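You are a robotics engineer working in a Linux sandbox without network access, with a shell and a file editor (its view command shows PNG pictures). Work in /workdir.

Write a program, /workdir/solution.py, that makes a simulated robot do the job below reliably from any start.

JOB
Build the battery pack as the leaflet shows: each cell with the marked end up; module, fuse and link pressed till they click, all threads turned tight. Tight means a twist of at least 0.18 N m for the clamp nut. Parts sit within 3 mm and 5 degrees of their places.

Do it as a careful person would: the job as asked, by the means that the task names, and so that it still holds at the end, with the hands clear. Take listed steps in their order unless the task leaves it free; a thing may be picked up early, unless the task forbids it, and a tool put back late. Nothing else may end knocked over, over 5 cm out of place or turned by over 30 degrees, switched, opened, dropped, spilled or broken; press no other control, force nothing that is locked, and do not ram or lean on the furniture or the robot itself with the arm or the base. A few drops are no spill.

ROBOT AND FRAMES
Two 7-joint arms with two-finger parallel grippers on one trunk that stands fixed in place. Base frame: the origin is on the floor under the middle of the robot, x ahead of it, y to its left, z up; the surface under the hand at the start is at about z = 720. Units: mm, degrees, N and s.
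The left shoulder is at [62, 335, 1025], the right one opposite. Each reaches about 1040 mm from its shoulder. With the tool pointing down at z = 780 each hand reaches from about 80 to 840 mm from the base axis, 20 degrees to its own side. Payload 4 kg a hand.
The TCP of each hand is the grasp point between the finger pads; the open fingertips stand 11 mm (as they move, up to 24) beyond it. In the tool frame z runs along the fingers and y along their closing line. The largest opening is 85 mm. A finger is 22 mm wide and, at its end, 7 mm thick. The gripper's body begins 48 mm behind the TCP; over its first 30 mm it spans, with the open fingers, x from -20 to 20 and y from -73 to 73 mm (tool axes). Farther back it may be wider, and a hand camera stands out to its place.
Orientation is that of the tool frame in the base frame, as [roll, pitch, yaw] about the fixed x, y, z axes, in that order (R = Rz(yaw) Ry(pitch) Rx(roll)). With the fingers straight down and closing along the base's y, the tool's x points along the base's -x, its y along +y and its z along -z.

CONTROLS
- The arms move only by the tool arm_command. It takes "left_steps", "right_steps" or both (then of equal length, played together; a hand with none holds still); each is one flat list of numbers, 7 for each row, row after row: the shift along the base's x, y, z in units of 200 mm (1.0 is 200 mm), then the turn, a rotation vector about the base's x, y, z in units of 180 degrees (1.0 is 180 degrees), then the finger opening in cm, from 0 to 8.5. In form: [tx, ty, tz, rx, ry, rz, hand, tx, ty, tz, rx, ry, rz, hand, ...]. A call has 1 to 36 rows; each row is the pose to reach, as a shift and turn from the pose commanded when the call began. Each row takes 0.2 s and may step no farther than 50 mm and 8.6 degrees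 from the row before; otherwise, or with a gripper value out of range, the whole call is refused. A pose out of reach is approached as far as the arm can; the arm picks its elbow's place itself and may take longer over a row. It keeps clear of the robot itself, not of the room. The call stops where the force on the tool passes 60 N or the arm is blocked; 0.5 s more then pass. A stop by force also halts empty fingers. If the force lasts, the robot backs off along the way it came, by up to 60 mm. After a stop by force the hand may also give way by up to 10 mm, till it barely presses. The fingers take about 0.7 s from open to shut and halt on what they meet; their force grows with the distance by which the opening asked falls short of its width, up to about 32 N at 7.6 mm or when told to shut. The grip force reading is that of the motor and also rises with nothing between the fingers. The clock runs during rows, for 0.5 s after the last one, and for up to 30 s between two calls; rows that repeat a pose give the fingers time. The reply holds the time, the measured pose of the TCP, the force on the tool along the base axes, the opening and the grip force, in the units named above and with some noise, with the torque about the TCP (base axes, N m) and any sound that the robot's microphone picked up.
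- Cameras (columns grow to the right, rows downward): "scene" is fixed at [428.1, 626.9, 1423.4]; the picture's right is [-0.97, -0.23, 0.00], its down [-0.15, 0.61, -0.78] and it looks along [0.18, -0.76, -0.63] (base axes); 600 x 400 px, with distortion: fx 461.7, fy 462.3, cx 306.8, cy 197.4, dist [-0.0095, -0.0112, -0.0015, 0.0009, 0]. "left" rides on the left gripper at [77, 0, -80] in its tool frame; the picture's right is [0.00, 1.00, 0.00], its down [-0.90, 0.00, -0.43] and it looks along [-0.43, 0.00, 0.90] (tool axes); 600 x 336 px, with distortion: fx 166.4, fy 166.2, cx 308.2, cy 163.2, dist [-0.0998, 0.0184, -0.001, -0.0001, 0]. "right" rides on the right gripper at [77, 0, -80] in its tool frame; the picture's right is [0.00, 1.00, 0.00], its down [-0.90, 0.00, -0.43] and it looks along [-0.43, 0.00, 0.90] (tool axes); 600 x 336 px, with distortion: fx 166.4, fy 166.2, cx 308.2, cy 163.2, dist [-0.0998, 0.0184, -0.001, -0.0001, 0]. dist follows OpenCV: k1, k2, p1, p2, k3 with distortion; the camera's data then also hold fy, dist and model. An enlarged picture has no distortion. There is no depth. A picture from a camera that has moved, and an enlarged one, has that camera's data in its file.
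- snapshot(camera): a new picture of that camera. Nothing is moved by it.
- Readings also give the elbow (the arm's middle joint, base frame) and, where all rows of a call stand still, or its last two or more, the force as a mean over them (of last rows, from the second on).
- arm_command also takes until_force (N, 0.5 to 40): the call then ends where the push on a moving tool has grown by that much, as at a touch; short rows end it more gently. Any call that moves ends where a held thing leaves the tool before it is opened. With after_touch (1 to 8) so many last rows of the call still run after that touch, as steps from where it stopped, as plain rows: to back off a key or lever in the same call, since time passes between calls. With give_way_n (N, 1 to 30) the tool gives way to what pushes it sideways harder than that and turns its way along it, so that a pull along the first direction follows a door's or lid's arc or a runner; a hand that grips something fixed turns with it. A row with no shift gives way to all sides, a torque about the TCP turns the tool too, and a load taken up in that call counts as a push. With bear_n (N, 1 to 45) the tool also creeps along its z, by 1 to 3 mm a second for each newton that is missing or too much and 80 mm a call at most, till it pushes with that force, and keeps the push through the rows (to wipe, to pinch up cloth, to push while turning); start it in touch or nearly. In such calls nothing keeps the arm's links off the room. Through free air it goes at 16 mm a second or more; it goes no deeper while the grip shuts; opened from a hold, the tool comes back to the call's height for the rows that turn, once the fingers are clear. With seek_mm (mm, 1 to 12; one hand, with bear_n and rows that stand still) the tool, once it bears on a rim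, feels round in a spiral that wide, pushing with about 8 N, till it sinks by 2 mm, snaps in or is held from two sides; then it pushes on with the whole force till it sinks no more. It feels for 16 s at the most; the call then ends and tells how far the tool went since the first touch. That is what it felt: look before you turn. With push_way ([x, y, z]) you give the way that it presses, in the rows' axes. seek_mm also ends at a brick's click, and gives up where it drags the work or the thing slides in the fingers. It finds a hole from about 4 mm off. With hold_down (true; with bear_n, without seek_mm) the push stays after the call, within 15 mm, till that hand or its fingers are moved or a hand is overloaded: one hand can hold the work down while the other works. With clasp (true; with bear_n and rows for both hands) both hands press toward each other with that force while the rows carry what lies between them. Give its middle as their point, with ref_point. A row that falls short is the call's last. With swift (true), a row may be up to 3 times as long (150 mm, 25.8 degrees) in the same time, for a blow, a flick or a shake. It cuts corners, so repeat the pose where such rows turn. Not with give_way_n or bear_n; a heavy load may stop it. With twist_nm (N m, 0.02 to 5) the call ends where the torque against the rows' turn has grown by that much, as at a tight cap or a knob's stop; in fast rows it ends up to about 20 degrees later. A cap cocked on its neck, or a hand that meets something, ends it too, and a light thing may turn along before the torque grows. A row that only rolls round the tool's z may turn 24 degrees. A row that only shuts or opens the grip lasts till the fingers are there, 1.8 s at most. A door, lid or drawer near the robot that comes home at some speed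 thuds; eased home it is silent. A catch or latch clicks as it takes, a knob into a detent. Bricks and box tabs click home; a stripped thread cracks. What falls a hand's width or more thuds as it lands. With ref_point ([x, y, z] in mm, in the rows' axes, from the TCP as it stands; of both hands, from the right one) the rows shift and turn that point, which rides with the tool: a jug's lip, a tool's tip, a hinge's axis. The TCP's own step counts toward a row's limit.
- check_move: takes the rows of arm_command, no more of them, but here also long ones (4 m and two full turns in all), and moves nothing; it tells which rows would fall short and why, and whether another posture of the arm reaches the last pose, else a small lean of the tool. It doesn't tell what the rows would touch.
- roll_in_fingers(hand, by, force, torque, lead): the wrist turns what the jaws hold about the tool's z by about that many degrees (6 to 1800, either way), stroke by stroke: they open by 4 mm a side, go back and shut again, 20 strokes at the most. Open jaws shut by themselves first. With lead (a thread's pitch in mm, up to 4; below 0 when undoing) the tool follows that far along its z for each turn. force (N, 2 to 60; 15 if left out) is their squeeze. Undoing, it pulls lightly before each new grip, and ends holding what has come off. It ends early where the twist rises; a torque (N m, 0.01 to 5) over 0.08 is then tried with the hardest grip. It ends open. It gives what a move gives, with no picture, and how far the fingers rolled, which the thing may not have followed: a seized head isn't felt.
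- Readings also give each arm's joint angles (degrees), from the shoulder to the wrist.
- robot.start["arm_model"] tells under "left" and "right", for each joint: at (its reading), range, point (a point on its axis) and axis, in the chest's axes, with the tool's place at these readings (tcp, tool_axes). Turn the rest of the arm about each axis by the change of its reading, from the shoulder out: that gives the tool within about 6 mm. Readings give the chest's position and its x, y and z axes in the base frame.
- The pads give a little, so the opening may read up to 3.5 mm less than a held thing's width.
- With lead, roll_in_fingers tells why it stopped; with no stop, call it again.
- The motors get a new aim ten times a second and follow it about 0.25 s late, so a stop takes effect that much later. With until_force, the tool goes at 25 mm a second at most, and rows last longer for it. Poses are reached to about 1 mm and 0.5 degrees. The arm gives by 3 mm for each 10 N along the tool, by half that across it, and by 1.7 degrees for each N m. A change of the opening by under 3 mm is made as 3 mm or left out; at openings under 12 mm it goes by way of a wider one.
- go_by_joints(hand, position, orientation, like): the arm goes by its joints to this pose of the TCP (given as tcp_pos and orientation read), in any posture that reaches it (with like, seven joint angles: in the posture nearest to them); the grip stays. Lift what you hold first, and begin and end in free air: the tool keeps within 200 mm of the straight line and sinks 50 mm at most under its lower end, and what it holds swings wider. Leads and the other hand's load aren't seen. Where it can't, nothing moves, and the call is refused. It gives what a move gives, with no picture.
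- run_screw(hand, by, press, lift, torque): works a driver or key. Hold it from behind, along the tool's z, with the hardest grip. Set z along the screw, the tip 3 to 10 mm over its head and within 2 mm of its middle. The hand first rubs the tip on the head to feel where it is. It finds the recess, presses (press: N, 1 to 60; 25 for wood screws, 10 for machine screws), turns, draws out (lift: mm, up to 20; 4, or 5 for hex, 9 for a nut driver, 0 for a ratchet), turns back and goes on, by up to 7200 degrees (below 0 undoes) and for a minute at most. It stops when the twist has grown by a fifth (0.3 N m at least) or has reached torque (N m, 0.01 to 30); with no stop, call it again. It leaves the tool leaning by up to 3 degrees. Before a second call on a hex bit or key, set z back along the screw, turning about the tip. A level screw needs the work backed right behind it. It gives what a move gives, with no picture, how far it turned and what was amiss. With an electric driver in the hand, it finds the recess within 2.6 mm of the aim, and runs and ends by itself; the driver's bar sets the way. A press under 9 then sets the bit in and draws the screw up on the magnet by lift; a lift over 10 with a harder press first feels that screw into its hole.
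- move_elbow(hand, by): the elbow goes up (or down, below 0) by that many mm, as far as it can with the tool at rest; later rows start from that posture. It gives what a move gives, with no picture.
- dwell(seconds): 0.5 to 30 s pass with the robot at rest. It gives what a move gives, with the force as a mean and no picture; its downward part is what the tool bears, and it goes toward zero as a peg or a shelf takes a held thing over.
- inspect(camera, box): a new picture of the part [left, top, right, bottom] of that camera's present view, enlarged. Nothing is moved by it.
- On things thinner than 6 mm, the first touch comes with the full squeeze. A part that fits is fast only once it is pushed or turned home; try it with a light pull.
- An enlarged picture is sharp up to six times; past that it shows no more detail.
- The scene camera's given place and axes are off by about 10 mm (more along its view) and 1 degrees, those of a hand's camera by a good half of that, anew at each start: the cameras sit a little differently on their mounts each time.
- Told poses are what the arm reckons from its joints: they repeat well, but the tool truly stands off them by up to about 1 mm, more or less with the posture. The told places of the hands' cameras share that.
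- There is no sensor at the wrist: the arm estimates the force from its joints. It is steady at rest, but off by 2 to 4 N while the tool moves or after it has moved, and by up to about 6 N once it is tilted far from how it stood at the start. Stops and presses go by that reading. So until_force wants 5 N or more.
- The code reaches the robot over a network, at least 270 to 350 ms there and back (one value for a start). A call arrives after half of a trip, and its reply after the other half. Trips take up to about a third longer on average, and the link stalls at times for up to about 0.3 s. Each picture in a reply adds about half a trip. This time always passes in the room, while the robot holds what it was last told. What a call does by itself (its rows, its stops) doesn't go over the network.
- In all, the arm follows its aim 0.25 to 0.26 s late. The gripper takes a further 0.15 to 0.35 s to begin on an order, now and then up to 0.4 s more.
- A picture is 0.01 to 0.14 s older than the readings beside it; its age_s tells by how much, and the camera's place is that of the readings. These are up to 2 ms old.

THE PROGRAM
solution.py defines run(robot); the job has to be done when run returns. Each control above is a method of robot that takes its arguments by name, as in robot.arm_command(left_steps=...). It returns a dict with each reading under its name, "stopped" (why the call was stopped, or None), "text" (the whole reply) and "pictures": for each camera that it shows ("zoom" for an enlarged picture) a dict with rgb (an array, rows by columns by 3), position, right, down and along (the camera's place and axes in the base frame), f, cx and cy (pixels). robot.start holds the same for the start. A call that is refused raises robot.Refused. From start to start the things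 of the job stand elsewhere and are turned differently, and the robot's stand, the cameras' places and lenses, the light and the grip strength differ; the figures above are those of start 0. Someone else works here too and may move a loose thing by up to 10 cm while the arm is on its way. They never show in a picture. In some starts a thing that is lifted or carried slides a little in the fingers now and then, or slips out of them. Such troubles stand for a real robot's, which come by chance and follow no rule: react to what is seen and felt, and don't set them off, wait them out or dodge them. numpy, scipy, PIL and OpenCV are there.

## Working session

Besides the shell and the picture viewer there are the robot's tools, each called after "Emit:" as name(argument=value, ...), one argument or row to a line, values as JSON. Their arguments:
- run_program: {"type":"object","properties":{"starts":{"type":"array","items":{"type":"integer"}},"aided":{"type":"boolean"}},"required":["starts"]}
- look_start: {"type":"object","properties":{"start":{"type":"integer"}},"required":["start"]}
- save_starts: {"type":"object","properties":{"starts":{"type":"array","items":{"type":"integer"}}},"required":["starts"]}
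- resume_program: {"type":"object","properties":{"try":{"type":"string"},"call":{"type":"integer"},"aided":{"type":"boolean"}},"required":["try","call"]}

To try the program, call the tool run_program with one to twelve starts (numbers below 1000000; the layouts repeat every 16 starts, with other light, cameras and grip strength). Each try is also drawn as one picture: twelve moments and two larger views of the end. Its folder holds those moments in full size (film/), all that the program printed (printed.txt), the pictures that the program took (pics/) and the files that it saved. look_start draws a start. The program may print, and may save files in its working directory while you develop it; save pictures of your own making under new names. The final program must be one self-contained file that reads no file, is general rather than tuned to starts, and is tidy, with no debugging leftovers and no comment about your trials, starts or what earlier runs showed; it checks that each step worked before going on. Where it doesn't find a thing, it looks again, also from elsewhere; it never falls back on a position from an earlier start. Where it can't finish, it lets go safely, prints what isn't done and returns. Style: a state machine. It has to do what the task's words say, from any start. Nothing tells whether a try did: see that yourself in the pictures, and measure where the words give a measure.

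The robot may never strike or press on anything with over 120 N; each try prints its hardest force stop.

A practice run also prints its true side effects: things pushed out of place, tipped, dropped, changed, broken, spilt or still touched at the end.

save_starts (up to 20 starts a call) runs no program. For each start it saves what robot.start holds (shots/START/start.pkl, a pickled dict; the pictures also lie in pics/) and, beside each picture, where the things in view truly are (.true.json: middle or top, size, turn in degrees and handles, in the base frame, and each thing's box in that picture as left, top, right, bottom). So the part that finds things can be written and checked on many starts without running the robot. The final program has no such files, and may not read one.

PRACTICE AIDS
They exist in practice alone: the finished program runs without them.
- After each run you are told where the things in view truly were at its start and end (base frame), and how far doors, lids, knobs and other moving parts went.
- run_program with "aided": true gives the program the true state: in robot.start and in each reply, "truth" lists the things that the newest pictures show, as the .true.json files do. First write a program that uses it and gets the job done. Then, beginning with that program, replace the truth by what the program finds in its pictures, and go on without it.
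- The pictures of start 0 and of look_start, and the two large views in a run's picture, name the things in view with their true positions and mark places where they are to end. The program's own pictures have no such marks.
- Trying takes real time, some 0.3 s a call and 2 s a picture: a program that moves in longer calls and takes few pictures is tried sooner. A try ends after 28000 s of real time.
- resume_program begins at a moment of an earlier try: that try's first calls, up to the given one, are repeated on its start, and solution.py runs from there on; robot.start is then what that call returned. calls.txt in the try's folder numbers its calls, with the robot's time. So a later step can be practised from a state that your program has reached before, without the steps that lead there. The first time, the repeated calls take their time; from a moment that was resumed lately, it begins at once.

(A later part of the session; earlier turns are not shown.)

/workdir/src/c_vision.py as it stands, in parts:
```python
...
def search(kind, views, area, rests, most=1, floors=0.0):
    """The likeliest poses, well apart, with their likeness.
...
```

Emit:
run_program(
  starts=[554,570,586,602,618,634,650,666,682,698,714,730],
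  aided=true,
)

```text
start 554: the program ran to its end; ended at 405 s after 163 calls; force stops 0; side effects: none; picture: runs/053_start554/film.png
truly, at the start (base frame, mm): pack cradle middle [733.0, 40.0, 765.0], turned -94.0 degrees; pack cell middle [575.0, 354.0, 752.0], turned 25.0 degrees; pack cell middle [743.0, 394.0, 752.0], turned 56.0 degrees; pack cell middle [618.0, 324.0, 752.0], turned 49.0 degrees; pack cell middle [715.0, 323.0, 758.0], turned -90.0 degrees; pack cell middle [588.0, 224.0, 752.0], turned 161.0 degrees; pack cell middle [715.0, 277.0, 758.0], turned -90.0 degrees; pack cell middle [633.0, 171.0, 752.0], turned -65.0 degrees; pack cell middle [772.0, 256.0, 752.0], turned -163.0 degrees; cell clamp middle [631.0, -1.0, 726.0], turned 82.0 degrees; contact strip middle [619.0, -7.0, 738.0], turned -100.0 degrees; clamp nut middle [671.0, -200.0, 727.0], turned 85.0 degrees; clamp nut middle [776.0, -230.0, 727.0], turned -102.0 degrees; guard module middle [527.0, -162.0, 729.0], turned 60.0 degrees; pack fuse middle [620.0, -161.0, 724.0], turned -129.0 degrees; arming link middle [631.0, -304.0, 726.0], turned 171.0 degrees
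truly, at the end (base frame, mm): pack cradle middle [734.0, 39.0, 765.0], turned -94.0 degrees; pack cell middle [575.0, 354.0, 752.0], turned 25.0 degrees; pack cell middle [743.0, 394.0, 752.0], turned 56.0 degrees; pack cell middle [618.0, 324.0, 752.0], turned 49.0 degrees; pack cell middle [715.0, 323.0, 758.0], turned -90.0 degrees; pack cell middle [588.0, 224.0, 752.0], turned 161.0 degrees; pack cell middle [715.0, 277.0, 758.0], turned -90.0 degrees; pack cell middle [633.0, 171.0, 752.0], turned -65.0 degrees; pack cell middle [772.0, 256.0, 752.0], turned -163.0 degrees; cell clamp middle [636.0, 2.0, 726.0], turned 72.0 degrees; contact strip middle [600.0, -3.0, 728.0], turned -106.0 degrees; clamp nut middle [671.0, -200.0, 727.0], turned 85.0 degrees; clamp nut middle [776.0, -230.0, 727.0], turned -102.0 degrees; guard module middle [527.0, -162.0, 729.0], turned 60.0 degrees; pack fuse middle [620.0, -161.0, 724.0], turned -129.0 degrees; arming link middle [631.0, -304.0, 726.0], turned 171.0 degrees
Not done: cell 1 (plus up), cell 3 (plus up), cell 5 (plus up), cell 7 (plus up), cell 2 (minus up), cell 4 (minus up), cell 6 (minus up), cell 8 (minus up), clamp, contact strip, right nut, left nut, guard module, fuse, link

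start 570: the program ran to its end; ended at 738 s after 198 calls; force stops 0; side effects: none; picture: runs/053_start570/film.png
truly, at the start (base frame, mm): pack cradle middle [733.0, 40.0, 765.0], turned -94.0 degrees; pack cell middle [575.0, 354.0, 752.0], turned 25.0 degrees; pack cell middle [743.0, 394.0, 752.0], turned 56.0 degrees; pack cell middle [618.0, 324.0, 752.0], turned 49.0 degrees; pack cell middle [715.0, 323.0, 758.0], turned -90.0 degrees; pack cell middle [588.0, 224.0, 752.0], turned 161.0 degrees; pack cell middle [715.0, 277.0, 758.0], turned -90.0 degrees; pack cell middle [633.0, 171.0, 752.0], turned -65.0 degrees; pack cell middle [772.0, 256.0, 752.0], turned -163.0 degrees; cell clamp middle [631.0, -1.0, 726.0], turned 82.0 degrees; contact strip middle [619.0, -7.0, 738.0], turned -100.0 degrees; clamp nut middle [671.0, -200.0, 727.0], turned 85.0 degrees; clamp nut middle [776.0, -230.0, 727.0], turned -102.0 degrees; guard module middle [527.0, -162.0, 729.0], turned 60.0 degrees; pack fuse middle [620.0, -161.0, 724.0], turned -129.0 degrees; arming link middle [631.0, -304.0, 726.0], turned 171.0 degrees
truly, at the end (base frame, mm): pack cradle middle [733.0, 40.0, 765.0], turned -94.0 degrees; pack cell middle [575.0, 354.0, 752.0], turned 25.0 degrees; pack cell middle [743.0, 394.0, 752.0], turned 56.0 degrees; pack cell middle [618.0, 324.0, 752.0], turned 49.0 degrees; pack cell middle [715.0, 323.0, 758.0], turned -90.0 degrees; pack cell middle [588.0, 224.0, 752.0], turned 161.0 degrees; pack cell middle [715.0, 277.0, 758.0], turned -90.0 degrees; pack cell middle [633.0, 171.0, 752.0], turned -65.0 degrees; pack cell middle [772.0, 256.0, 752.0], turned -163.0 degrees; cell clamp middle [632.0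, -2.0, 726.0], turned 82.0 degrees; contact strip middle [617.0, -8.0, 738.0], turned -103.0 degrees; clamp nut middle [671.0, -200.0, 727.0], turned 85.0 degrees; clamp nut middle [776.0, -230.0, 727.0], turned -102.0 degrees; guard module middle [527.0, -162.0, 729.0], turned 60.0 degrees; pack fuse middle [620.0, -161.0, 724.0], turned -129.0 degrees; arming link middle [631.0, -304.0, 726.0], turned 171.0 degrees
Not done: cell 1 (plus up), cell 3 (plus up), cell 5 (plus up), cell 7 (plus up), cell 2 (minus up), cell 4 (minus up), cell 6 (minus up), cell 8 (minus up), clamp, contact strip, right nut, left nut, guard module, fuse, link

start 586: the program ran to its end; ended at 413 s after 158 calls; force stops 0; side effects: none; picture: runs/053_start586/film.png
truly, at the start (base frame, mm): pack cradle middle [733.0, 40.0, 765.0], turned -94.0 degrees; pack cell middle [575.0, 354.0, 752.0], turned 25.0 degrees; pack cell middle [743.0, 394.0, 752.0], turned 56.0 degrees; pack cell middle [618.0, 324.0, 752.0], turned 49.0 degrees; pack cell middle [715.0, 323.0, 758.0], turned -90.0 degrees; pack cell middle [588.0, 224.0, 752.0], turned 161.0 degrees; pack cell middle [715.0, 277.0, 758.0], turned -90.0 degrees; pack cell middle [633.0, 171.0, 752.0], turned -65.0 degrees; pack cell middle [772.0, 256.0, 752.0], turned -163.0 degrees; cell clamp middle [631.0, -1.0, 726.0], turned 82.0 degrees; contact strip middle [619.0, -7.0, 738.0], turned -100.0 degrees; clamp nut middle [671.0, -200.0, 727.0], turned 85.0 degrees; clamp nut middle [776.0, -230.0, 727.0], turned -102.0 degrees; guard module middle [527.0, -162.0, 729.0], turned 60.0 degrees; pack fuse middle [620.0, -161.0, 724.0], turned -129.0 degrees; arming link middle [631.0, -304.0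, 726.0], turned 171.0 degrees
truly, at the end (base frame, mm): pack cradle middle [733.0, 40.0, 765.0], turned -94.0 degrees; pack cell middle [575.0, 354.0, 752.0], turned 25.0 degrees; pack cell middle [743.0, 394.0, 752.0], turned 56.0 degrees; pack cell middle [618.0, 324.0, 752.0], turned 49.0 degrees; pack cell middle [715.0, 323.0, 758.0], turned -90.0 degrees; pack cell middle [588.0, 224.0, 752.0], turned 161.0 degrees; pack cell middle [715.0, 277.0, 758.0], turned -90.0 degrees; pack cell middle [633.0, 171.0, 752.0], turned -65.0 degrees; pack cell middle [772.0, 256.0, 752.0], turned -163.0 degrees; cell clamp middle [641.0, 4.0, 733.0], turned 69.0 degrees; contact strip middle [587.0, 1.0, 732.0], turned -86.0 degrees; clamp nut middle [671.0, -200.0, 727.0], turned 85.0 degrees; clamp nut middle [776.0, -230.0, 727.0], turned -102.0 degrees; guard module middle [527.0, -162.0, 729.0], turned 60.0 degrees; pack fuse middle [620.0, -161.0, 724.0], turned -129.0 degrees; arming link middle [631.0, -304.0, 726.0], turned 171.0 degrees
Not done: cell 1 (plus up), cell 3 (plus up), cell 5 (plus up), cell 7 (plus up), cell 2 (minus up), cell 4 (minus up), cell 6 (minus up), cell 8 (minus up), clamp, contact strip, right nut, left nut, guard module, fuse, link

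start 602: the program ran to its end; ended at 416 s after 165 calls; force stops 0; side effects: none; picture: runs/053_start602/film.png
truly, at the start (base frame, mm): pack cradle middle [733.0, 40.0, 765.0], turned -94.0 degrees; pack cell middle [575.0, 354.0, 752.0], turned 25.0 degrees; pack cell middle [743.0, 394.0, 752.0], turned 56.0 degrees; pack cell middle [618.0, 324.0, 752.0], turned 49.0 degrees; pack cell middle [715.0, 323.0, 758.0], turned -90.0 degrees; pack cell middle [588.0, 224.0, 752.0], turned 161.0 degrees; pack cell middle [715.0, 277.0, 758.0], turned -90.0 degrees; pack cell middle [633.0, 171.0, 752.0], turned -65.0 degrees; pack cell middle [772.0, 256.0, 752.0], turned -163.0 degrees; cell clamp middle [631.0, -1.0, 726.0], turned 82.0 degrees; contact strip middle [619.0, -7.0, 738.0], turned -100.0 degrees; clamp nut middle [671.0, -200.0, 727.0], turned 85.0 degrees; clamp nut middle [776.0, -230.0, 727.0], turned -102.0 degrees; guard module middle [527.0, -162.0, 729.0], turned 60.0 degrees; pack fuse middle [620.0, -161.0, 724.0], turned -129.0 degrees; arming link middle [631.0, -304.0, 726.0], turned 171.0 degrees
truly, at the end (base frame, mm): pack cradle middle [733.0, 40.0, 765.0], turned -94.0 degrees; pack cell middle [575.0, 354.0, 752.0], turned 25.0 degrees; pack cell middle [743.0, 394.0, 752.0], turned 56.0 degrees; pack cell middle [618.0, 324.0, 752.0], turned 49.0 degrees; pack cell middle [715.0, 323.0, 758.0], turned -90.0 degrees; pack cell middle [588.0, 224.0, 752.0], turned 161.0 degrees; pack cell middle [715.0, 277.0, 758.0], turned -90.0 degrees; pack cell middle [633.0, 171.0, 752.0], turned -65.0 degrees; pack cell middle [772.0, 256.0, 752.0], turned -163.0 degrees; cell clamp middle [637.0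, -2.0, 726.0], turned 78.0 degrees; contact strip middle [606.0, -5.0, 728.0], turned -102.0 degrees; clamp nut middle [671.0, -200.0, 727.0], turned 85.0 degrees; clamp nut middle [776.0, -230.0, 727.0], turned -102.0 degrees; guard module middle [527.0, -162.0, 729.0], turned 60.0 degrees; pack fuse middle [620.0, -161.0, 724.0], turned -129.0 degrees; arming link middle [631.0, -304.0, 726.0], turned 171.0 degrees
Not done: cell 1 (plus up), cell 3 (plus up), cell 5 (plus up), cell 7 (plus up), cell 2 (minus up), cell 4 (minus up), cell 6 (minus up), cell 8 (minus up), clamp, contact strip, right nut, left nut, guard module, fuse, link

start 618: the program ran to its end; ended at 906 s after 218 calls; force stops 0; side effects: none; picture: runs/053_start618/film.png
truly, at the start (base frame, mm): pack cradle middle [733.0, 40.0, 765.0], turned -94.0 degrees; pack cell middle [575.0, 354.0, 752.0], turned 25.0 degrees; pack cell middle [743.0, 394.0, 752.0], turned 56.0 degrees; pack cell middle [618.0, 324.0, 752.0], turned 49.0 degrees; pack cell middle [715.0, 323.0, 758.0], turned -90.0 degrees; pack cell middle [588.0, 224.0, 752.0], turned 161.0 degrees; pack cell middle [715.0, 277.0, 758.0], turned -90.0 degrees; pack cell middle [633.0, 171.0, 752.0], turned -65.0 degrees; pack cell middle [772.0, 256.0, 752.0], turned -163.0 degrees; cell clamp middle [631.0, -1.0, 726.0], turned 82.0 degrees; contact strip middle [619.0, -7.0, 738.0], turned -100.0 degrees; clamp nut middle [671.0, -200.0, 727.0], turned 85.0 degrees; clamp nut middle [776.0, -230.0, 727.0], turned -102.0 degrees; guard module middle [527.0, -162.0, 729.0], turned 60.0 degrees; pack fuse middle [620.0, -161.0, 724.0], turned -129.0 degrees; arming link middle [631.0, -304.0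, 726.0], turned 171.0 degrees
truly, at the end (base frame, mm): pack cradle middle [733.0, 40.0, 765.0], turned -94.0 degrees; pack cell middle [575.0, 354.0, 752.0], turned 25.0 degrees; pack cell middle [743.0, 394.0, 752.0], turned 56.0 degrees; pack cell middle [618.0, 324.0, 752.0], turned 49.0 degrees; pack cell middle [715.0, 323.0, 758.0], turned -90.0 degrees; pack cell middle [588.0, 224.0, 752.0], turned 161.0 degrees; pack cell middle [715.0, 277.0, 758.0], turned -90.0 degrees; pack cell middle [633.0, 171.0, 752.0], turned -65.0 degrees; pack cell middle [772.0, 256.0, 752.0], turned -163.0 degrees; cell clamp middle [630.0, 0.0, 726.0], turned 82.0 degrees; contact strip middle [618.0, -7.0, 738.0], turned -100.0 degrees; clamp nut middle [671.0, -200.0, 727.0], turned 85.0 degrees; clamp nut middle [776.0, -230.0, 727.0], turned -102.0 degrees; guard module middle [527.0, -162.0, 729.0], turned 60.0 degrees; pack fuse middle [620.0, -161.0, 724.0], turned -129.0 degrees; arming link middle [631.0, -304.0, 726.0], turned 171.0 degrees
Not done: cell 1 (plus up), cell 3 (plus up), cell 5 (plus up), cell 7 (plus up), cell 2 (minus up), cell 4 (minus up), cell 6 (minus up), cell 8 (minus up), clamp, contact strip, right nut, left nut, guard module, fuse, link

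start 634: the program ran to its end; ended at 410 s after 158 calls; force stops 0; side effects: none; picture: runs/053_start634/film.png
truly, at the start (base frame, mm): pack cradle middle [733.0, 40.0, 765.0], turned -94.0 degrees; pack cell middle [575.0, 354.0, 752.0], turned 25.0 degrees; pack cell middle [743.0, 394.0, 752.0], turned 56.0 degrees; pack cell middle [618.0, 324.0, 752.0], turned 49.0 degrees; pack cell middle [715.0, 323.0, 758.0], turned -90.0 degrees; pack cell middle [588.0, 224.0, 752.0], turned 161.0 degrees; pack cell middle [715.0, 277.0, 758.0], turned -90.0 degrees; pack cell middle [633.0, 171.0, 752.0], turned -65.0 degrees; pack cell middle [772.0, 256.0, 752.0], turned -163.0 degrees; cell clamp middle [631.0, -1.0, 726.0], turned 82.0 degrees; contact strip middle [619.0, -7.0, 738.0], turned -100.0 degrees; clamp nut middle [671.0, -200.0, 727.0], turned 85.0 degrees; clamp nut middle [776.0, -230.0, 727.0], turned -102.0 degrees; guard module middle [527.0, -162.0, 729.0], turned 60.0 degrees; pack fuse middle [620.0, -161.0, 724.0], turned -129.0 degrees; arming link middle [631.0, -304.0, 726.0], turned 171.0 degrees
truly, at the end (base frame, mm): pack cradle middle [733.0, 40.0, 765.0], turned -94.0 degrees; pack cell middle [575.0, 354.0, 752.0], turned 25.0 degrees; pack cell middle [743.0, 394.0, 752.0], turned 56.0 degrees; pack cell middle [618.0, 324.0, 752.0], turned 49.0 degrees; pack cell middle [715.0, 323.0, 758.0], turned -90.0 degrees; pack cell middle [588.0, 224.0, 752.0], turned 161.0 degrees; pack cell middle [715.0, 277.0, 758.0], turned -90.0 degrees; pack cell middle [633.0, 171.0, 752.0], turned -65.0 degrees; pack cell middle [772.0, 256.0, 752.0], turned -163.0 degrees; cell clamp middle [624.0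, 5.0, 726.0], turned 80.0 degrees; contact strip middle [605.0, 1.0, 740.0], turned -92.0 degrees; clamp nut middle [671.0, -200.0, 727.0], turned 85.0 degrees; clamp nut middle [776.0, -230.0, 727.0], turned -102.0 degrees; guard module middle [527.0, -162.0, 729.0], turned 60.0 degrees; pack fuse middle [620.0, -161.0, 724.0], turned -129.0 degrees; arming link middle [631.0, -304.0, 726.0], turned 171.0 degrees
Not done: cell 1 (plus up), cell 3 (plus up), cell 5 (plus up), cell 7 (plus up), cell 2 (minus up), cell 4 (minus up), cell 6 (minus up), cell 8 (minus up), clamp, contact strip, right nut, left nut, guard module, fuse, link

start 650: the program ran to its end; ended at 408 s after 165 calls; force stops 0; side effects: none; picture: runs/053_start650/film.png
truly, at the start (base frame, mm): pack cradle middle [733.0, 40.0, 765.0], turned -94.0 degrees; pack cell middle [575.0, 354.0, 752.0], turned 25.0 degrees; pack cell middle [743.0, 394.0, 752.0], turned 56.0 degrees; pack cell middle [618.0, 324.0, 752.0], turned 49.0 degrees; pack cell middle [715.0, 323.0, 758.0], turned -90.0 degrees; pack cell middle [588.0, 224.0, 752.0], turned 161.0 degrees; pack cell middle [715.0, 277.0, 758.0], turned -90.0 degrees; pack cell middle [633.0, 171.0, 752.0], turned -65.0 degrees; pack cell middle [772.0, 256.0, 752.0], turned -163.0 degrees; cell clamp middle [631.0, -1.0, 726.0], turned 82.0 degrees; contact strip middle [619.0, -7.0, 738.0], turned -100.0 degrees; clamp nut middle [671.0, -200.0, 727.0], turned 85.0 degrees; clamp nut middle [776.0, -230.0, 727.0], turned -102.0 degrees; guard module middle [527.0, -162.0, 729.0], turned 60.0 degrees; pack fuse middle [620.0, -161.0, 724.0], turned -129.0 degrees; arming link middle [632.0, -304.0, 726.0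], turned 171.0 degrees
truly, at the end (base frame, mm): pack cradle middle [734.0, 40.0, 765.0], turned -94.0 degrees; pack cell middle [575.0, 354.0, 752.0], turned 25.0 degrees; pack cell middle [743.0, 394.0, 752.0], turned 56.0 degrees; pack cell middle [618.0, 324.0, 752.0], turned 49.0 degrees; pack cell middle [715.0, 323.0, 758.0], turned -90.0 degrees; pack cell middle [588.0, 224.0, 752.0], turned 161.0 degrees; pack cell middle [715.0, 277.0, 758.0], turned -90.0 degrees; pack cell middle [633.0, 171.0, 752.0], turned -65.0 degrees; pack cell middle [772.0, 256.0, 752.0], turned -163.0 degrees; cell clamp middle [628.0, 5.0, 726.0], turned 77.0 degrees; contact strip middle [613.0, -8.0, 741.0], turned -101.0 degrees; clamp nut middle [671.0, -200.0, 727.0], turned 85.0 degrees; clamp nut middle [776.0, -230.0, 727.0], turned -102.0 degrees; guard module middle [527.0, -162.0, 729.0], turned 60.0 degrees; pack fuse middle [620.0, -161.0, 724.0], turned -129.0 degrees; arming link middle [632.0, -304.0, 726.0], turned 171.0 degrees
Not done: cell 1 (plus up), cell 3 (plus up), cell 5 (plus up), cell 7 (plus up), cell 2 (minus up), cell 4 (minus up), cell 6 (minus up), cell 8 (minus up), clamp, contact strip, right nut, left nut, guard module, fuse, link

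start 666: the program ran to its end; ended at 905 s after 217 calls; force stops 0; side effects: none; picture: runs/053_start666/film.png
truly, at the start (base frame, mm): pack cradle middle [733.0, 40.0, 765.0], turned -94.0 degrees; pack cell middle [575.0, 354.0, 752.0], turned 25.0 degrees; pack cell middle [743.0, 394.0, 752.0], turned 56.0 degrees; pack cell middle [618.0, 324.0, 752.0], turned 49.0 degrees; pack cell middle [715.0, 323.0, 758.0], turned -90.0 degrees; pack cell middle [588.0, 224.0, 752.0], turned 161.0 degrees; pack cell middle [715.0, 277.0, 758.0], turned -90.0 degrees; pack cell middle [633.0, 171.0, 752.0], turned -65.0 degrees; pack cell middle [772.0, 256.0, 752.0], turned -163.0 degrees; cell clamp middle [631.0, -1.0, 726.0], turned 82.0 degrees; contact strip middle [619.0, -7.0, 738.0], turned -100.0 degrees; clamp nut middle [671.0, -200.0, 727.0], turned 85.0 degrees; clamp nut middle [776.0, -230.0, 727.0], turned -102.0 degrees; guard module middle [527.0, -162.0, 729.0], turned 60.0 degrees; pack fuse middle [620.0, -161.0, 724.0], turned -129.0 degrees; arming link middle [632.0, -304.0, 726.0], turned 171.0 degrees
truly, at the end (base frame, mm): pack cradle middle [733.0, 40.0, 765.0], turned -94.0 degrees; pack cell middle [575.0, 354.0, 752.0], turned 25.0 degrees; pack cell middle [743.0, 394.0, 752.0], turned 56.0 degrees; pack cell middle [618.0, 324.0, 752.0], turned 49.0 degrees; pack cell middle [715.0, 323.0, 758.0], turned -90.0 degrees; pack cell middle [588.0, 224.0, 752.0], turned 161.0 degrees; pack cell middle [715.0, 277.0, 758.0], turned -90.0 degrees; pack cell middle [633.0, 171.0, 752.0], turned -65.0 degrees; pack cell middle [772.0, 256.0, 752.0], turned -163.0 degrees; cell clamp middle [647.0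, -4.0, 726.0], turned 77.0 degrees; contact strip middle [633.0, -9.0, 738.0], turned -105.0 degrees; clamp nut middle [671.0, -200.0, 727.0], turned 85.0 degrees; clamp nut middle [776.0, -230.0, 727.0], turned -102.0 degrees; guard module middle [527.0, -162.0, 729.0], turned 60.0 degrees; pack fuse middle [620.0, -161.0, 724.0], turned -129.0 degrees; arming link middle [632.0, -304.0, 726.0], turned 171.0 degrees
Not done: cell 1 (plus up), cell 3 (plus up), cell 5 (plus up), cell 7 (plus up), cell 2 (minus up), cell 4 (minus up), cell 6 (minus up), cell 8 (minus up), clamp, contact strip, right nut, left nut, guard module, fuse, link

start 682: the program ran to its end; ended at 484 s after 167 calls; force stops 0; side effects: none; picture: runs/053_start682/film.png
truly, at the start (base frame, mm): pack cradle middle [733.0, 40.0, 765.0], turned -94.0 degrees; pack cell middle [575.0, 354.0, 752.0], turned 25.0 degrees; pack cell middle [743.0, 394.0, 752.0], turned 56.0 degrees; pack cell middle [618.0, 324.0, 752.0], turned 49.0 degrees; pack cell middle [715.0, 323.0, 758.0], turned -90.0 degrees; pack cell middle [588.0, 224.0, 752.0], turned 161.0 degrees; pack cell middle [715.0, 277.0, 758.0], turned -90.0 degrees; pack cell middle [633.0, 171.0, 752.0], turned -65.0 degrees; pack cell middle [772.0, 256.0, 752.0], turned -163.0 degrees; cell clamp middle [631.0, -1.0, 726.0], turned 82.0 degrees; contact strip middle [619.0, -7.0, 738.0], turned -100.0 degrees; clamp nut middle [671.0, -200.0, 727.0], turned 85.0 degrees; clamp nut middle [776.0, -230.0, 727.0], turned -102.0 degrees; guard module middle [527.0, -162.0, 729.0], turned 60.0 degrees; pack fuse middle [620.0, -161.0, 724.0], turned -129.0 degrees; arming link middle [631.0, -304.0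, 726.0], turned 171.0 degrees
truly, at the end (base frame, mm): pack cradle middle [733.0, 40.0, 765.0], turned -94.0 degrees; pack cell middle [575.0, 354.0, 752.0], turned 25.0 degrees; pack cell middle [743.0, 394.0, 752.0], turned 56.0 degrees; pack cell middle [618.0, 324.0, 752.0], turned 49.0 degrees; pack cell middle [715.0, 323.0, 758.0], turned -90.0 degrees; pack cell middle [588.0, 224.0, 752.0], turned 161.0 degrees; pack cell middle [715.0, 277.0, 758.0], turned -90.0 degrees; pack cell middle [633.0, 171.0, 752.0], turned -65.0 degrees; pack cell middle [772.0, 256.0, 752.0], turned -163.0 degrees; cell clamp middle [624.0, 2.0, 726.0], turned 79.0 degrees; contact strip middle [594.0, -4.0, 729.0], turned -88.0 degrees; clamp nut middle [671.0, -200.0, 727.0], turned 85.0 degrees; clamp nut middle [776.0, -230.0, 727.0], turned -102.0 degrees; guard module middle [527.0, -162.0, 729.0], turned 60.0 degrees; pack fuse middle [620.0, -161.0, 724.0], turned -129.0 degrees; arming link middle [631.0, -304.0, 726.0], turned 171.0 degrees
Not done: cell 1 (plus up), cell 3 (plus up), cell 5 (plus up), cell 7 (plus up), cell 2 (minus up), cell 4 (minus up), cell 6 (minus up), cell 8 (minus up), clamp, contact strip, right nut, left nut, guard module, fuse, link

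start 698: the program ran to its end; ended at 917 s after 220 calls; force stops 0; side effects: none; picture: runs/053_start698/film.png
truly, at the start (base frame, mm): pack cradle middle [733.0, 40.0, 765.0], turned -94.0 degrees; pack cell middle [575.0, 354.0, 752.0], turned 25.0 degrees; pack cell middle [743.0, 394.0, 752.0], turned 56.0 degrees; pack cell middle [618.0, 324.0, 752.0], turned 49.0 degrees; pack cell middle [715.0, 323.0, 758.0], turned -90.0 degrees; pack cell middle [588.0, 224.0, 752.0], turned 161.0 degrees; pack cell middle [715.0, 277.0, 758.0], turned -90.0 degrees; pack cell middle [633.0, 171.0, 752.0], turned -65.0 degrees; pack cell middle [772.0, 256.0, 752.0], turned -163.0 degrees; cell clamp middle [631.0, -1.0, 726.0], turned 82.0 degrees; contact strip middle [619.0, -7.0, 738.0], turned -100.0 degrees; clamp nut middle [671.0, -200.0, 727.0], turned 85.0 degrees; clamp nut middle [776.0, -230.0, 727.0], turned -102.0 degrees; guard module middle [527.0, -162.0, 729.0], turned 60.0 degrees; pack fuse middle [620.0, -161.0, 724.0], turned -129.0 degrees; arming link middle [631.0, -304.0, 726.0], turned 171.0 degrees
truly, at the end (base frame, mm): pack cradle middle [733.0, 40.0, 765.0], turned -94.0 degrees; pack cell middle [575.0, 354.0, 752.0], turned 25.0 degrees; pack cell middle [743.0, 394.0, 752.0], turned 56.0 degrees; pack cell middle [618.0, 324.0, 752.0], turned 49.0 degrees; pack cell middle [715.0, 323.0, 758.0], turned -90.0 degrees; pack cell middle [588.0, 224.0, 752.0], turned 161.0 degrees; pack cell middle [715.0, 277.0, 758.0], turned -90.0 degrees; pack cell middle [633.0, 171.0, 752.0], turned -65.0 degrees; pack cell middle [772.0, 256.0, 752.0], turned -163.0 degrees; cell clamp middle [642.0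, -4.0, 727.0], turned 74.0 degrees; contact strip middle [618.0, -7.0, 738.0], turned -100.0 degrees; clamp nut middle [671.0, -200.0, 727.0], turned 85.0 degrees; clamp nut middle [776.0, -230.0, 727.0], turned -102.0 degrees; guard module middle [527.0, -162.0, 729.0], turned 60.0 degrees; pack fuse middle [620.0, -161.0, 724.0], turned -129.0 degrees; arming link middle [631.0, -304.0, 726.0], turned 171.0 degrees
Not done: cell 1 (plus up), cell 3 (plus up), cell 5 (plus up), cell 7 (plus up), cell 2 (minus up), cell 4 (minus up), cell 6 (minus up), cell 8 (minus up), clamp, contact strip, right nut, left nut, guard module, fuse, link

start 714: the program ran to its end; ended at 757 s after 200 calls; force stops 0; side effects: none; picture: runs/053_start714/film.png
truly, at the start (base frame, mm): pack cradle middle [733.0, 40.0, 765.0], turned -94.0 degrees; pack cell middle [575.0, 354.0, 752.0], turned 25.0 degrees; pack cell middle [743.0, 394.0, 752.0], turned 56.0 degrees; pack cell middle [618.0, 324.0, 752.0], turned 49.0 degrees; pack cell middle [715.0, 323.0, 758.0], turned -90.0 degrees; pack cell middle [588.0, 224.0, 752.0], turned 161.0 degrees; pack cell middle [715.0, 277.0, 758.0], turned -90.0 degrees; pack cell middle [633.0, 171.0, 752.0], turned -65.0 degrees; pack cell middle [772.0, 256.0, 752.0], turned -163.0 degrees; cell clamp middle [631.0, -1.0, 726.0], turned 82.0 degrees; contact strip middle [619.0, -7.0, 738.0], turned -100.0 degrees; clamp nut middle [671.0, -200.0, 727.0], turned 85.0 degrees; clamp nut middle [776.0, -230.0, 727.0], turned -102.0 degrees; guard module middle [527.0, -162.0, 729.0], turned 60.0 degrees; pack fuse middle [620.0, -161.0, 724.0], turned -129.0 degrees; arming link middle [631.0, -304.0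, 726.0], turned 171.0 degrees
truly, at the end (base frame, mm): pack cradle middle [733.0, 40.0, 765.0], turned -94.0 degrees; pack cell middle [575.0, 354.0, 752.0], turned 25.0 degrees; pack cell middle [743.0, 394.0, 752.0], turned 56.0 degrees; pack cell middle [618.0, 324.0, 752.0], turned 49.0 degrees; pack cell middle [715.0, 323.0, 758.0], turned -90.0 degrees; pack cell middle [588.0, 224.0, 752.0], turned 161.0 degrees; pack cell middle [715.0, 277.0, 758.0], turned -90.0 degrees; pack cell middle [633.0, 171.0, 752.0], turned -65.0 degrees; pack cell middle [772.0, 256.0, 752.0], turned -163.0 degrees; cell clamp middle [630.0, -1.0, 726.0], turned 81.0 degrees; contact strip middle [613.0, -7.0, 738.0], turned -104.0 degrees; clamp nut middle [671.0, -200.0, 727.0], turned 85.0 degrees; clamp nut middle [776.0, -230.0, 727.0], turned -102.0 degrees; guard module middle [527.0, -162.0, 729.0], turned 60.0 degrees; pack fuse middle [620.0, -161.0, 724.0], turned -129.0 degrees; arming link middle [631.0, -304.0, 726.0], turned 171.0 degrees
Not done: cell 1 (plus up), cell 3 (plus up), cell 5 (plus up), cell 7 (plus up), cell 2 (minus up), cell 4 (minus up), cell 6 (minus up), cell 8 (minus up), clamp, contact strip, right nut, left nut, guard module, fuse, link

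start 730: the program ran to its end; ended at 430 s after 161 calls; force stops 0; side effects: none; picture: runs/053_start730/film.png
truly, at the start (base frame, mm): pack cradle middle [733.0, 40.0, 765.0], turned -94.0 degrees; pack cell middle [575.0, 354.0, 752.0], turned 25.0 degrees; pack cell middle [743.0, 394.0, 752.0], turned 56.0 degrees; pack cell middle [618.0, 324.0, 752.0], turned 49.0 degrees; pack cell middle [715.0, 323.0, 758.0], turned -90.0 degrees; pack cell middle [588.0, 224.0, 752.0], turned 161.0 degrees; pack cell middle [715.0, 277.0, 758.0], turned -90.0 degrees; pack cell middle [633.0, 171.0, 752.0], turned -65.0 degrees; pack cell middle [772.0, 256.0, 752.0], turned -163.0 degrees; cell clamp middle [631.0, -1.0, 726.0], turned 82.0 degrees; contact strip middle [619.0, -7.0, 738.0], turned -100.0 degrees; clamp nut middle [671.0, -200.0, 727.0], turned 85.0 degrees; clamp nut middle [776.0, -230.0, 727.0], turned -102.0 degrees; guard module middle [527.0, -162.0, 729.0], turned 60.0 degrees; pack fuse middle [620.0, -161.0, 724.0], turned -129.0 degrees; arming link middle [632.0, -304.0, 726.0], turned 171.0 degrees
truly, at the end (base frame, mm): pack cradle middle [733.0, 40.0, 765.0], turned -94.0 degrees; pack cell middle [575.0, 354.0, 752.0], turned 25.0 degrees; pack cell middle [743.0, 394.0, 752.0], turned 56.0 degrees; pack cell middle [618.0, 324.0, 752.0], turned 49.0 degrees; pack cell middle [715.0, 323.0, 758.0], turned -90.0 degrees; pack cell middle [588.0, 224.0, 752.0], turned 161.0 degrees; pack cell middle [715.0, 277.0, 758.0], turned -90.0 degrees; pack cell middle [633.0, 171.0, 752.0], turned -65.0 degrees; pack cell middle [772.0, 256.0, 752.0], turned -163.0 degrees; cell clamp middle [644.0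, 9.0, 733.0], turned 71.0 degrees; contact strip middle [585.0, -5.0, 732.0], turned -82.0 degrees; clamp nut middle [671.0, -200.0, 727.0], turned 85.0 degrees; clamp nut middle [776.0, -230.0, 727.0], turned -102.0 degrees; guard module middle [527.0, -162.0, 729.0], turned 60.0 degrees; pack fuse middle [620.0, -161.0, 724.0], turned -129.0 degrees; arming link middle [632.0, -304.0, 726.0], turned 171.0 degrees
Not done: cell 1 (plus up), cell 3 (plus up), cell 5 (plus up), cell 7 (plus up), cell 2 (minus up), cell 4 (minus up), cell 6 (minus up), cell 8 (minus up), clamp, contact strip, right nut, left nut, guard module, fuse, link
```

```bash
cd /workdir; for r in runs/053*; do echo == $r $(grep variant $r/log.txt); grep -E "^W|REL|^seen|Setback" $r/log.txt | tail -n +3 | sed 's/, /,/g; s/  */ /g' | python3 -c "
import sys,re
for l in sys.stdin:
    l=l.strip()
    if l.startswith('W'):
        a=eval(re.search(r'\[[^]]*\]',l)[0]); print(' W n=%d'%len(a),a[0],a[-4:],l[l.index(']')+1:][:70])
    else: print(' ',l[:75])
"; done
```

```text
== runs/053_start554 variant 0 grip 0 1.5
 W n=9 34.5 [33.5, 33.5, 33.2, 32.5] 
  REL [-12.73 -9.1 12. ] yaw -3.0 tilts 0 1 clamp [630.0,-1.0,726.0]
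  seen [13.55 7.81 2.3 ] -4.080150663431074
 W n=5 48.8 [48.8, 48.5, 49.5, 41.5]  48.5 [0.2,-3.0,6.1] [-4.1,-0.9,2.7] 20.5
  REL [-22.15 -10.08 12. ] yaw 4.0 tilts 6 1 clamp [639.0,-3.0,728.0]
  REL [-15.29 -14.43 12. ] yaw 7.0 tilts 11 4 clamp [636.0,2.0,729.0]
  REL [-15.93 -15.69 37. ] yaw 7.0 tilts 0 4 clamp [636.0,2.0,726.0]
  REL [-32.69 -15.88 2. ] yaw 2.0 tilts 0 0 clamp [636.0,2.0,726.0]
== runs/053_start570 variant 1 tips 0 1.5
 W n=11 34.4 [33.6, 33.6, 33.2, 32.8] 
  REL [-11.9 -8.74 12. ] yaw -4.0 tilts 0 1 clamp [630.0,-1.0,726.0]
  seen [12.39 8.15 1.42] -3.432417348183003
 W n=40 46.8 [47.2, 47.2, 47.2, 47.2]  44.8 [1.1,0.4,5.4] [0.7,-1.5,10.0] 0.0
  REL [-13.88 -8.27 12. ] yaw -3.0 tilts 0 0 clamp [632.0,-2.0,726.0]
  REL [-13.88 -8.27 12. ] yaw -3.0 tilts 0 0 clamp [632.0,-2.0,726.0]
  REL [-14.02 -8.03 12. ] yaw -5.0 tilts 0 1 clamp [632.0,-2.0,726.0]
== runs/053_start586 variant 2 none 0 1.5
 W n=11 34.4 [33.6, 33.6, 33.6, 32.4] 
  REL [-12.89 -8.12 12. ] yaw -4.0 tilts 0 1 clamp [629.0,-1.0,726.0]
  seen [13.46 8.4 2.33] -4.088342295039772
 W n=6 46.8 [48.8, 48.4, 50.0, 11.6]  47.9 [-0.9,0.1,1.0] [-0.8,-0.6,0.9] 60.0
  REL [-46.03 -19.54 15. ] yaw 25.0 tilts 95 90 clamp [642.0,2.0,735.0]
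  REL [-49.34 -22.15 -1. ] yaw 25.0 tilts 84 105 clamp [641.0,4.0,733.0]
  REL [-49.34 -22.15 -1. ] yaw 25.0 tilts 84 105 clamp [641.0,4.0,733.0]
== runs/053_start602 variant 3 grip 1 1.5
 W n=10 34.4 [33.5, 33.5, 33.2, 32.8] 
  REL [-13.03 -7.89 12. ] yaw -4.0 tilts 0 1 clamp [630.0,-1.0,726.0]
  seen [13. 8.92 1.41] -3.5653827679815255
 W n=5 48.8 [48.4, 49.6, 50.0, 42.4]  13.4 [-0.4,-1.6,2.2] [-3.4,0.6,2.5] 20.4
  REL [-18.32 -10.03 12. ] yaw 1.0 tilts 4 1 clamp [637.0,-1.0,727.0]
  REL [-19.09 -11.21 13. ] yaw 1.0 tilts 0 1 clamp [637.0,-1.0,726.0]
  REL [-19.09 -11.21 37. ] yaw 1.0 tilts 0 1 clamp [637.0,-1.0,726.0]
  REL [-29.7 -9.38 2. ] yaw -0.0 tilts 0 0 clamp [637.0,-2.0,726.0]
== runs/053_start618 variant 4 tips 1 1.5
 W n=30 34.5 [33.3, 33.3, 33.3, 33.3] 
  REL [-11.9 -8.74 12. ] yaw -3.0 tilts 0 2 clamp [633.0,-1.0,726.0]
  seen [11.35 8. 2.21] -2.2895113342273516
 W n=40 40.8 [40.5, 40.5, 40.5, 40.5]  61.6 [-1.2,1.3,0.2] [-0.7,-0.5,10.3] 0.0
  REL [-10.91 -8.6 11. ] yaw -2.0 tilts 0 0 clamp [630.0,0.0,727.0]
  REL [-10.91 -8.6 12. ] yaw -2.0 tilts 0 0 clamp [630.0,0.0,726.0]
  REL [-10.91 -8.6 12. ] yaw -2.0 tilts 0 1 clamp [630.0,0.0,726.0]
== runs/053_start634 variant 5 none 1 1.5
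 W n=10 34.4 [33.6, 33.6, 33.2, 32.4] 
  REL [-12.89 -8.12 12. ] yaw -4.0 tilts 0 1 clamp [630.0,-1.0,726.0]
  seen [13.42 8.18 1.29] -4.397689517055061
 W n=6 46.8 [48.4, 49.6, 50.0, 36.4]  0.1 [0.9,0.2,-0.5] [0.8,1.0,0.4] 60.0
  REL [-18.02 -7.24 14. ] yaw 8.0 tilts 0 37 clamp [624.0,5.0,726.0]
  REL [-18.02 -7.24 14. ] yaw 8.0 tilts 0 37 clamp [624.0,5.0,726.0]
  REL [-18.02 -7.24 14. ] yaw 8.0 tilts 0 37 clamp [624.0,5.0,726.0]
== runs/053_start650 variant 6 grip 0 2.3
 W n=7 34.6 [33.6, 33.3, 33.3, 32.3] 
  REL [-13.03 -7.89 12. ] yaw -4.0 tilts 0 1 clamp [629.0,-1.0,726.0]
  seen [14.88 9.14 1.68] -3.8353627366976917
 W n=5 48.6 [48.6, 48.0, 49.3, 27.5]  53.7 [-1.0,-3.5,7.8] [4.5,1.8,4.9] 20.5
  REL [ -7.79 -15.14 14. ] yaw 5.0 tilts 11 2 clamp [629.0,7.0,729.0]
  REL [-10.72 -15.82 14. ] yaw 2.0 tilts 1 1 clamp [627.0,6.0,727.0]
  REL [-12.67 -16.27 37. ] yaw 2.0 tilts 0 1 clamp [628.0,6.0,726.0]
  REL [-11.69 -16.04 15. ] yaw 2.0 tilts 0 0 clamp [628.0,5.0,726.0]
== runs/053_start666 variant 7 tips 0 2.3
 W n=30 34.5 [34.5, 34.5, 34.5, 34.5] 
  REL [-11.05 -7.61 12. ] yaw -2.0 tilts 0 2 clamp [630.0,-1.0,726.0]
  seen [11.94 6.68 3.62] -2.023027897791971
 W n=40 40.8 [42.5, 42.5, 42.5, 42.5]  34.5 [0.9,-1.7,1.1] [-3.9,1.1,11.7] 0.0
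  REL [-13.03 -7.89 10. ] yaw -2.0 tilts 9 9 clamp [631.0,-1.0,728.0]
  REL [-12.52 -8.02 12. ] yaw -2.0 tilts 0 2 clamp [647.0,-4.0,726.0]
  REL [-12.52 -8.02 12. ] yaw -2.0 tilts 0 2 clamp [647.0,-4.0,726.0]
== runs/053_start682 variant 8 none 0 2.3
 W n=19 34.4 [33.7, 32.9, 32.6, 31.8] 
  REL [-14.87 -9.16 12. ] yaw -6.0 tilts 0 1 clamp [631.0,-1.0,726.0]
  seen [15.12 8.17 1.42] -5.622989158123338
 W n=7 50.3 [48.8, 48.8, 50.3, 26.6]  44.2 [-0.7,-0.4,1.5] [1.9,0.5,-0.1] 59.6
  REL [-29.64 -4.74 12. ] yaw 16.0 tilts 3 169 clamp [624.0,2.0,727.0]
  REL [-28.3 -11.61 3. ] yaw 13.0 tilts 0 175 clamp [624.0,2.0,726.0]
  REL [-28.3 -11.61 3. ] yaw 13.0 tilts 0 175 clamp [624.0,2.0,726.0]
== runs/053_start698 variant 9 grip 1 2.3
 W n=30 34.5 [34.5, 34.5, 34.5, 34.5] 
  REL [-10.91 -7.8 12. ] yaw -1.0 tilts 0 2 clamp [630.0,-1.0,726.0]
  seen [11.76 7.74 1.66] -1.9046259989628058
 W n=40 39.6 [38.4, 38.4, 38.4, 38.4]  33.2 [2.3,0.2,2.0] [-2.6,-0.6,4.4] 20.4
  REL [-19.25 -9.3 12. ] yaw 5.0 tilts 3 1 clamp [639.0,-3.0,727.0]
  REL [-22.52 -8.54 12. ] yaw 6.0 tilts 0 1 clamp [642.0,-5.0,726.0]
  REL [-22.52 -8.54 12. ] yaw 6.0 tilts 0 1 clamp [642.0,-5.0,751.0]
  REL [-22.24 -9.5 11. ] yaw 6.0 tilts 0 2 clamp [642.0,-4.0,727.0]
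== runs/053_start714 variant 10 tips 1 2.3
 W n=12 34.3 [33.6, 33.6, 32.4, 31.9] 
  REL [-15.01 -8.17 12. ] yaw -5.0 tilts 0 1 clamp [630.0,-1.0,726.0]
  seen [14.76 8.18 1.84] -5.038714023364871
 W n=40 50.4 [50.9, 50.9, 50.9, 50.9]  46.5 [-0.8,-0.3,2.2] [0.9,2.3,12.0] 0.0
  REL [-14.86 -8.43 12. ] yaw -5.0 tilts 0 0 clamp [630.0,-2.0,726.0]
  REL [-14.86 -8.43 12. ] yaw -5.0 tilts 0 0 clamp [630.0,-2.0,726.0]
  REL [-15.85 -8.59 12. ] yaw -5.0 tilts 0 1 clamp [630.0,-1.0,726.0]
== runs/053_start730 variant 11 none 1 2.3
 W n=13 34.5 [33.6, 33.1, 32.4, 32.0] 
  REL [-14.87 -9.16 12. ] yaw -5.0 tilts 0 1 clamp [632.0,-1.0,726.0]
  seen [15.2 8.16 1.61] -5.53477877149954
 W n=6 49.9 [48.8, 48.3, 50.4, 39.6]  0.0 [1.1,0.1,1.0] [-0.2,0.6,0.4] 60.5
  REL [-51.23 -32.45 -1. ] yaw 27.0 tilts 84 105 clamp [644.0,9.0,733.0]
  REL [-51.23 -32.45 -1. ] yaw 27.0 tilts 84 105 clamp [644.0,9.0,733.0]
  REL [-51.23 -32.45 -1. ] yaw 27.0 tilts 84 105 clamp [644.0,9.0,733.0]
```

```bash
cd /workdir; for r in runs/053*; do echo $r $(grep -m1 "^seen" $r/log.txt | cut -c1-30) $(awk '/^seen/{f=1} f&&/^  #/{l=$0} /^W/{print l; exit}' $r/log.txt | cut -c1-90) $(grep -m1 "^W" $r/log.txt | tr -cd , | wc -c); done; grep -m3 -A12 "dwell" runs/053_start666/calls.txt | head -20 | cut -c1-200; ls runs/053_start666
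```

```text
runs/053_start554 seen [11.4 7.31 0.95] -1.91 #109 t191 l p[641.5 99.8 744.5] w34.5 F[ 0 -1 0] e[ 0.2 0.1 -0.1] 8
runs/053_start570 seen [11.27 7.62 1. ] -1.68 #109 t196 l p[642.5 100.4 745.9] w34.4 F[-1 0 -4] e[ 0.3 0.2 -0.1] 10
runs/053_start586 seen [11.49 7.64 2.02] -1.86 #109 t196 l p[641.1 98.2 745.6] w34.4 F[ 0 -1 2] e[ 0.2 0.5 -0.1] 10
runs/053_start602 seen [11.34 8.05 1.13] -1.62 #109 t189 l p[641.5 99.7 744.5] w34.4 F[-1 -2 0] e[ 0.1 0.3 -0.3] 9
runs/053_start618 seen [11.43 7.51 1.69] -1.87 #109 t194 l p[643.3 97.3 745.5] w34.5 F[ 0 -2 2] e[0.2 0. 0. ] 29
runs/053_start634 seen [11.21 7.67 1.94] -1.86 #109 t196 l p[643.7 98.1 747.1] w34.4 F[-2 1 0] e[ 0.2 -0.2 0.6] 9
runs/053_start650 seen [13.56 8.68 1.75] -1.71 #108 t194 l p[640.4 101.4 745.6] w34.6 F[-2 1 0] e[-0. 0.1 -0.1] 6
runs/053_start666 seen [11.93 7.01 4.04] -1.71 #109 t196 l p[641.1 96.6 745.8] w34.5 F[1 0 0] e[0.2 0.2 0.1] 29
runs/053_start682 seen [11.32 7.66 1.09] -1.70 #109 t190 l p[642.7 96.7 745.5] w34.4 F[-1 -2 0] e[ 0.1 -0.4 -0.1] 18
runs/053_start698 seen [11.42 7.85 1.12] -1.75 #109 t198 l p[642. 98.2 746. ] w34.5 F[2 0 0] e[-0.1 -0.1 -0.1] 29
runs/053_start714 seen [11.52 7.7 1.35] -1.65 #109 t203 l p[642.5 98.6 745.9] w34.3 F[1 0 1] e[0.3 0.1 0.1] 11
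runs/053_start730 seen [11.05 7.3 1.05] -1.96 #109 t192 l p[642.4 98.5 745.7] w34.5 F[1 0 0] e[ 0. -0.2 0.1] 12
110 205.1 s dwell
111 213.9 s dwell
112 222.8 s dwell
113 231.6 s dwell
114 240.4 s dwell
115 249.3 s dwell
116 258.1 s dwell
117 266.9 s dwell
118 275.8 s dwell
119 284.6 s dwell
120 293.4 s dwell
121 302.3 s dwell
122 311.1 s dwell
123 319.9 s dwell
124 328.7 s dwell
calls.txt
ck
cur.py
film
film.png
fits
log.txt
pics
printed.txt
solution.py
```

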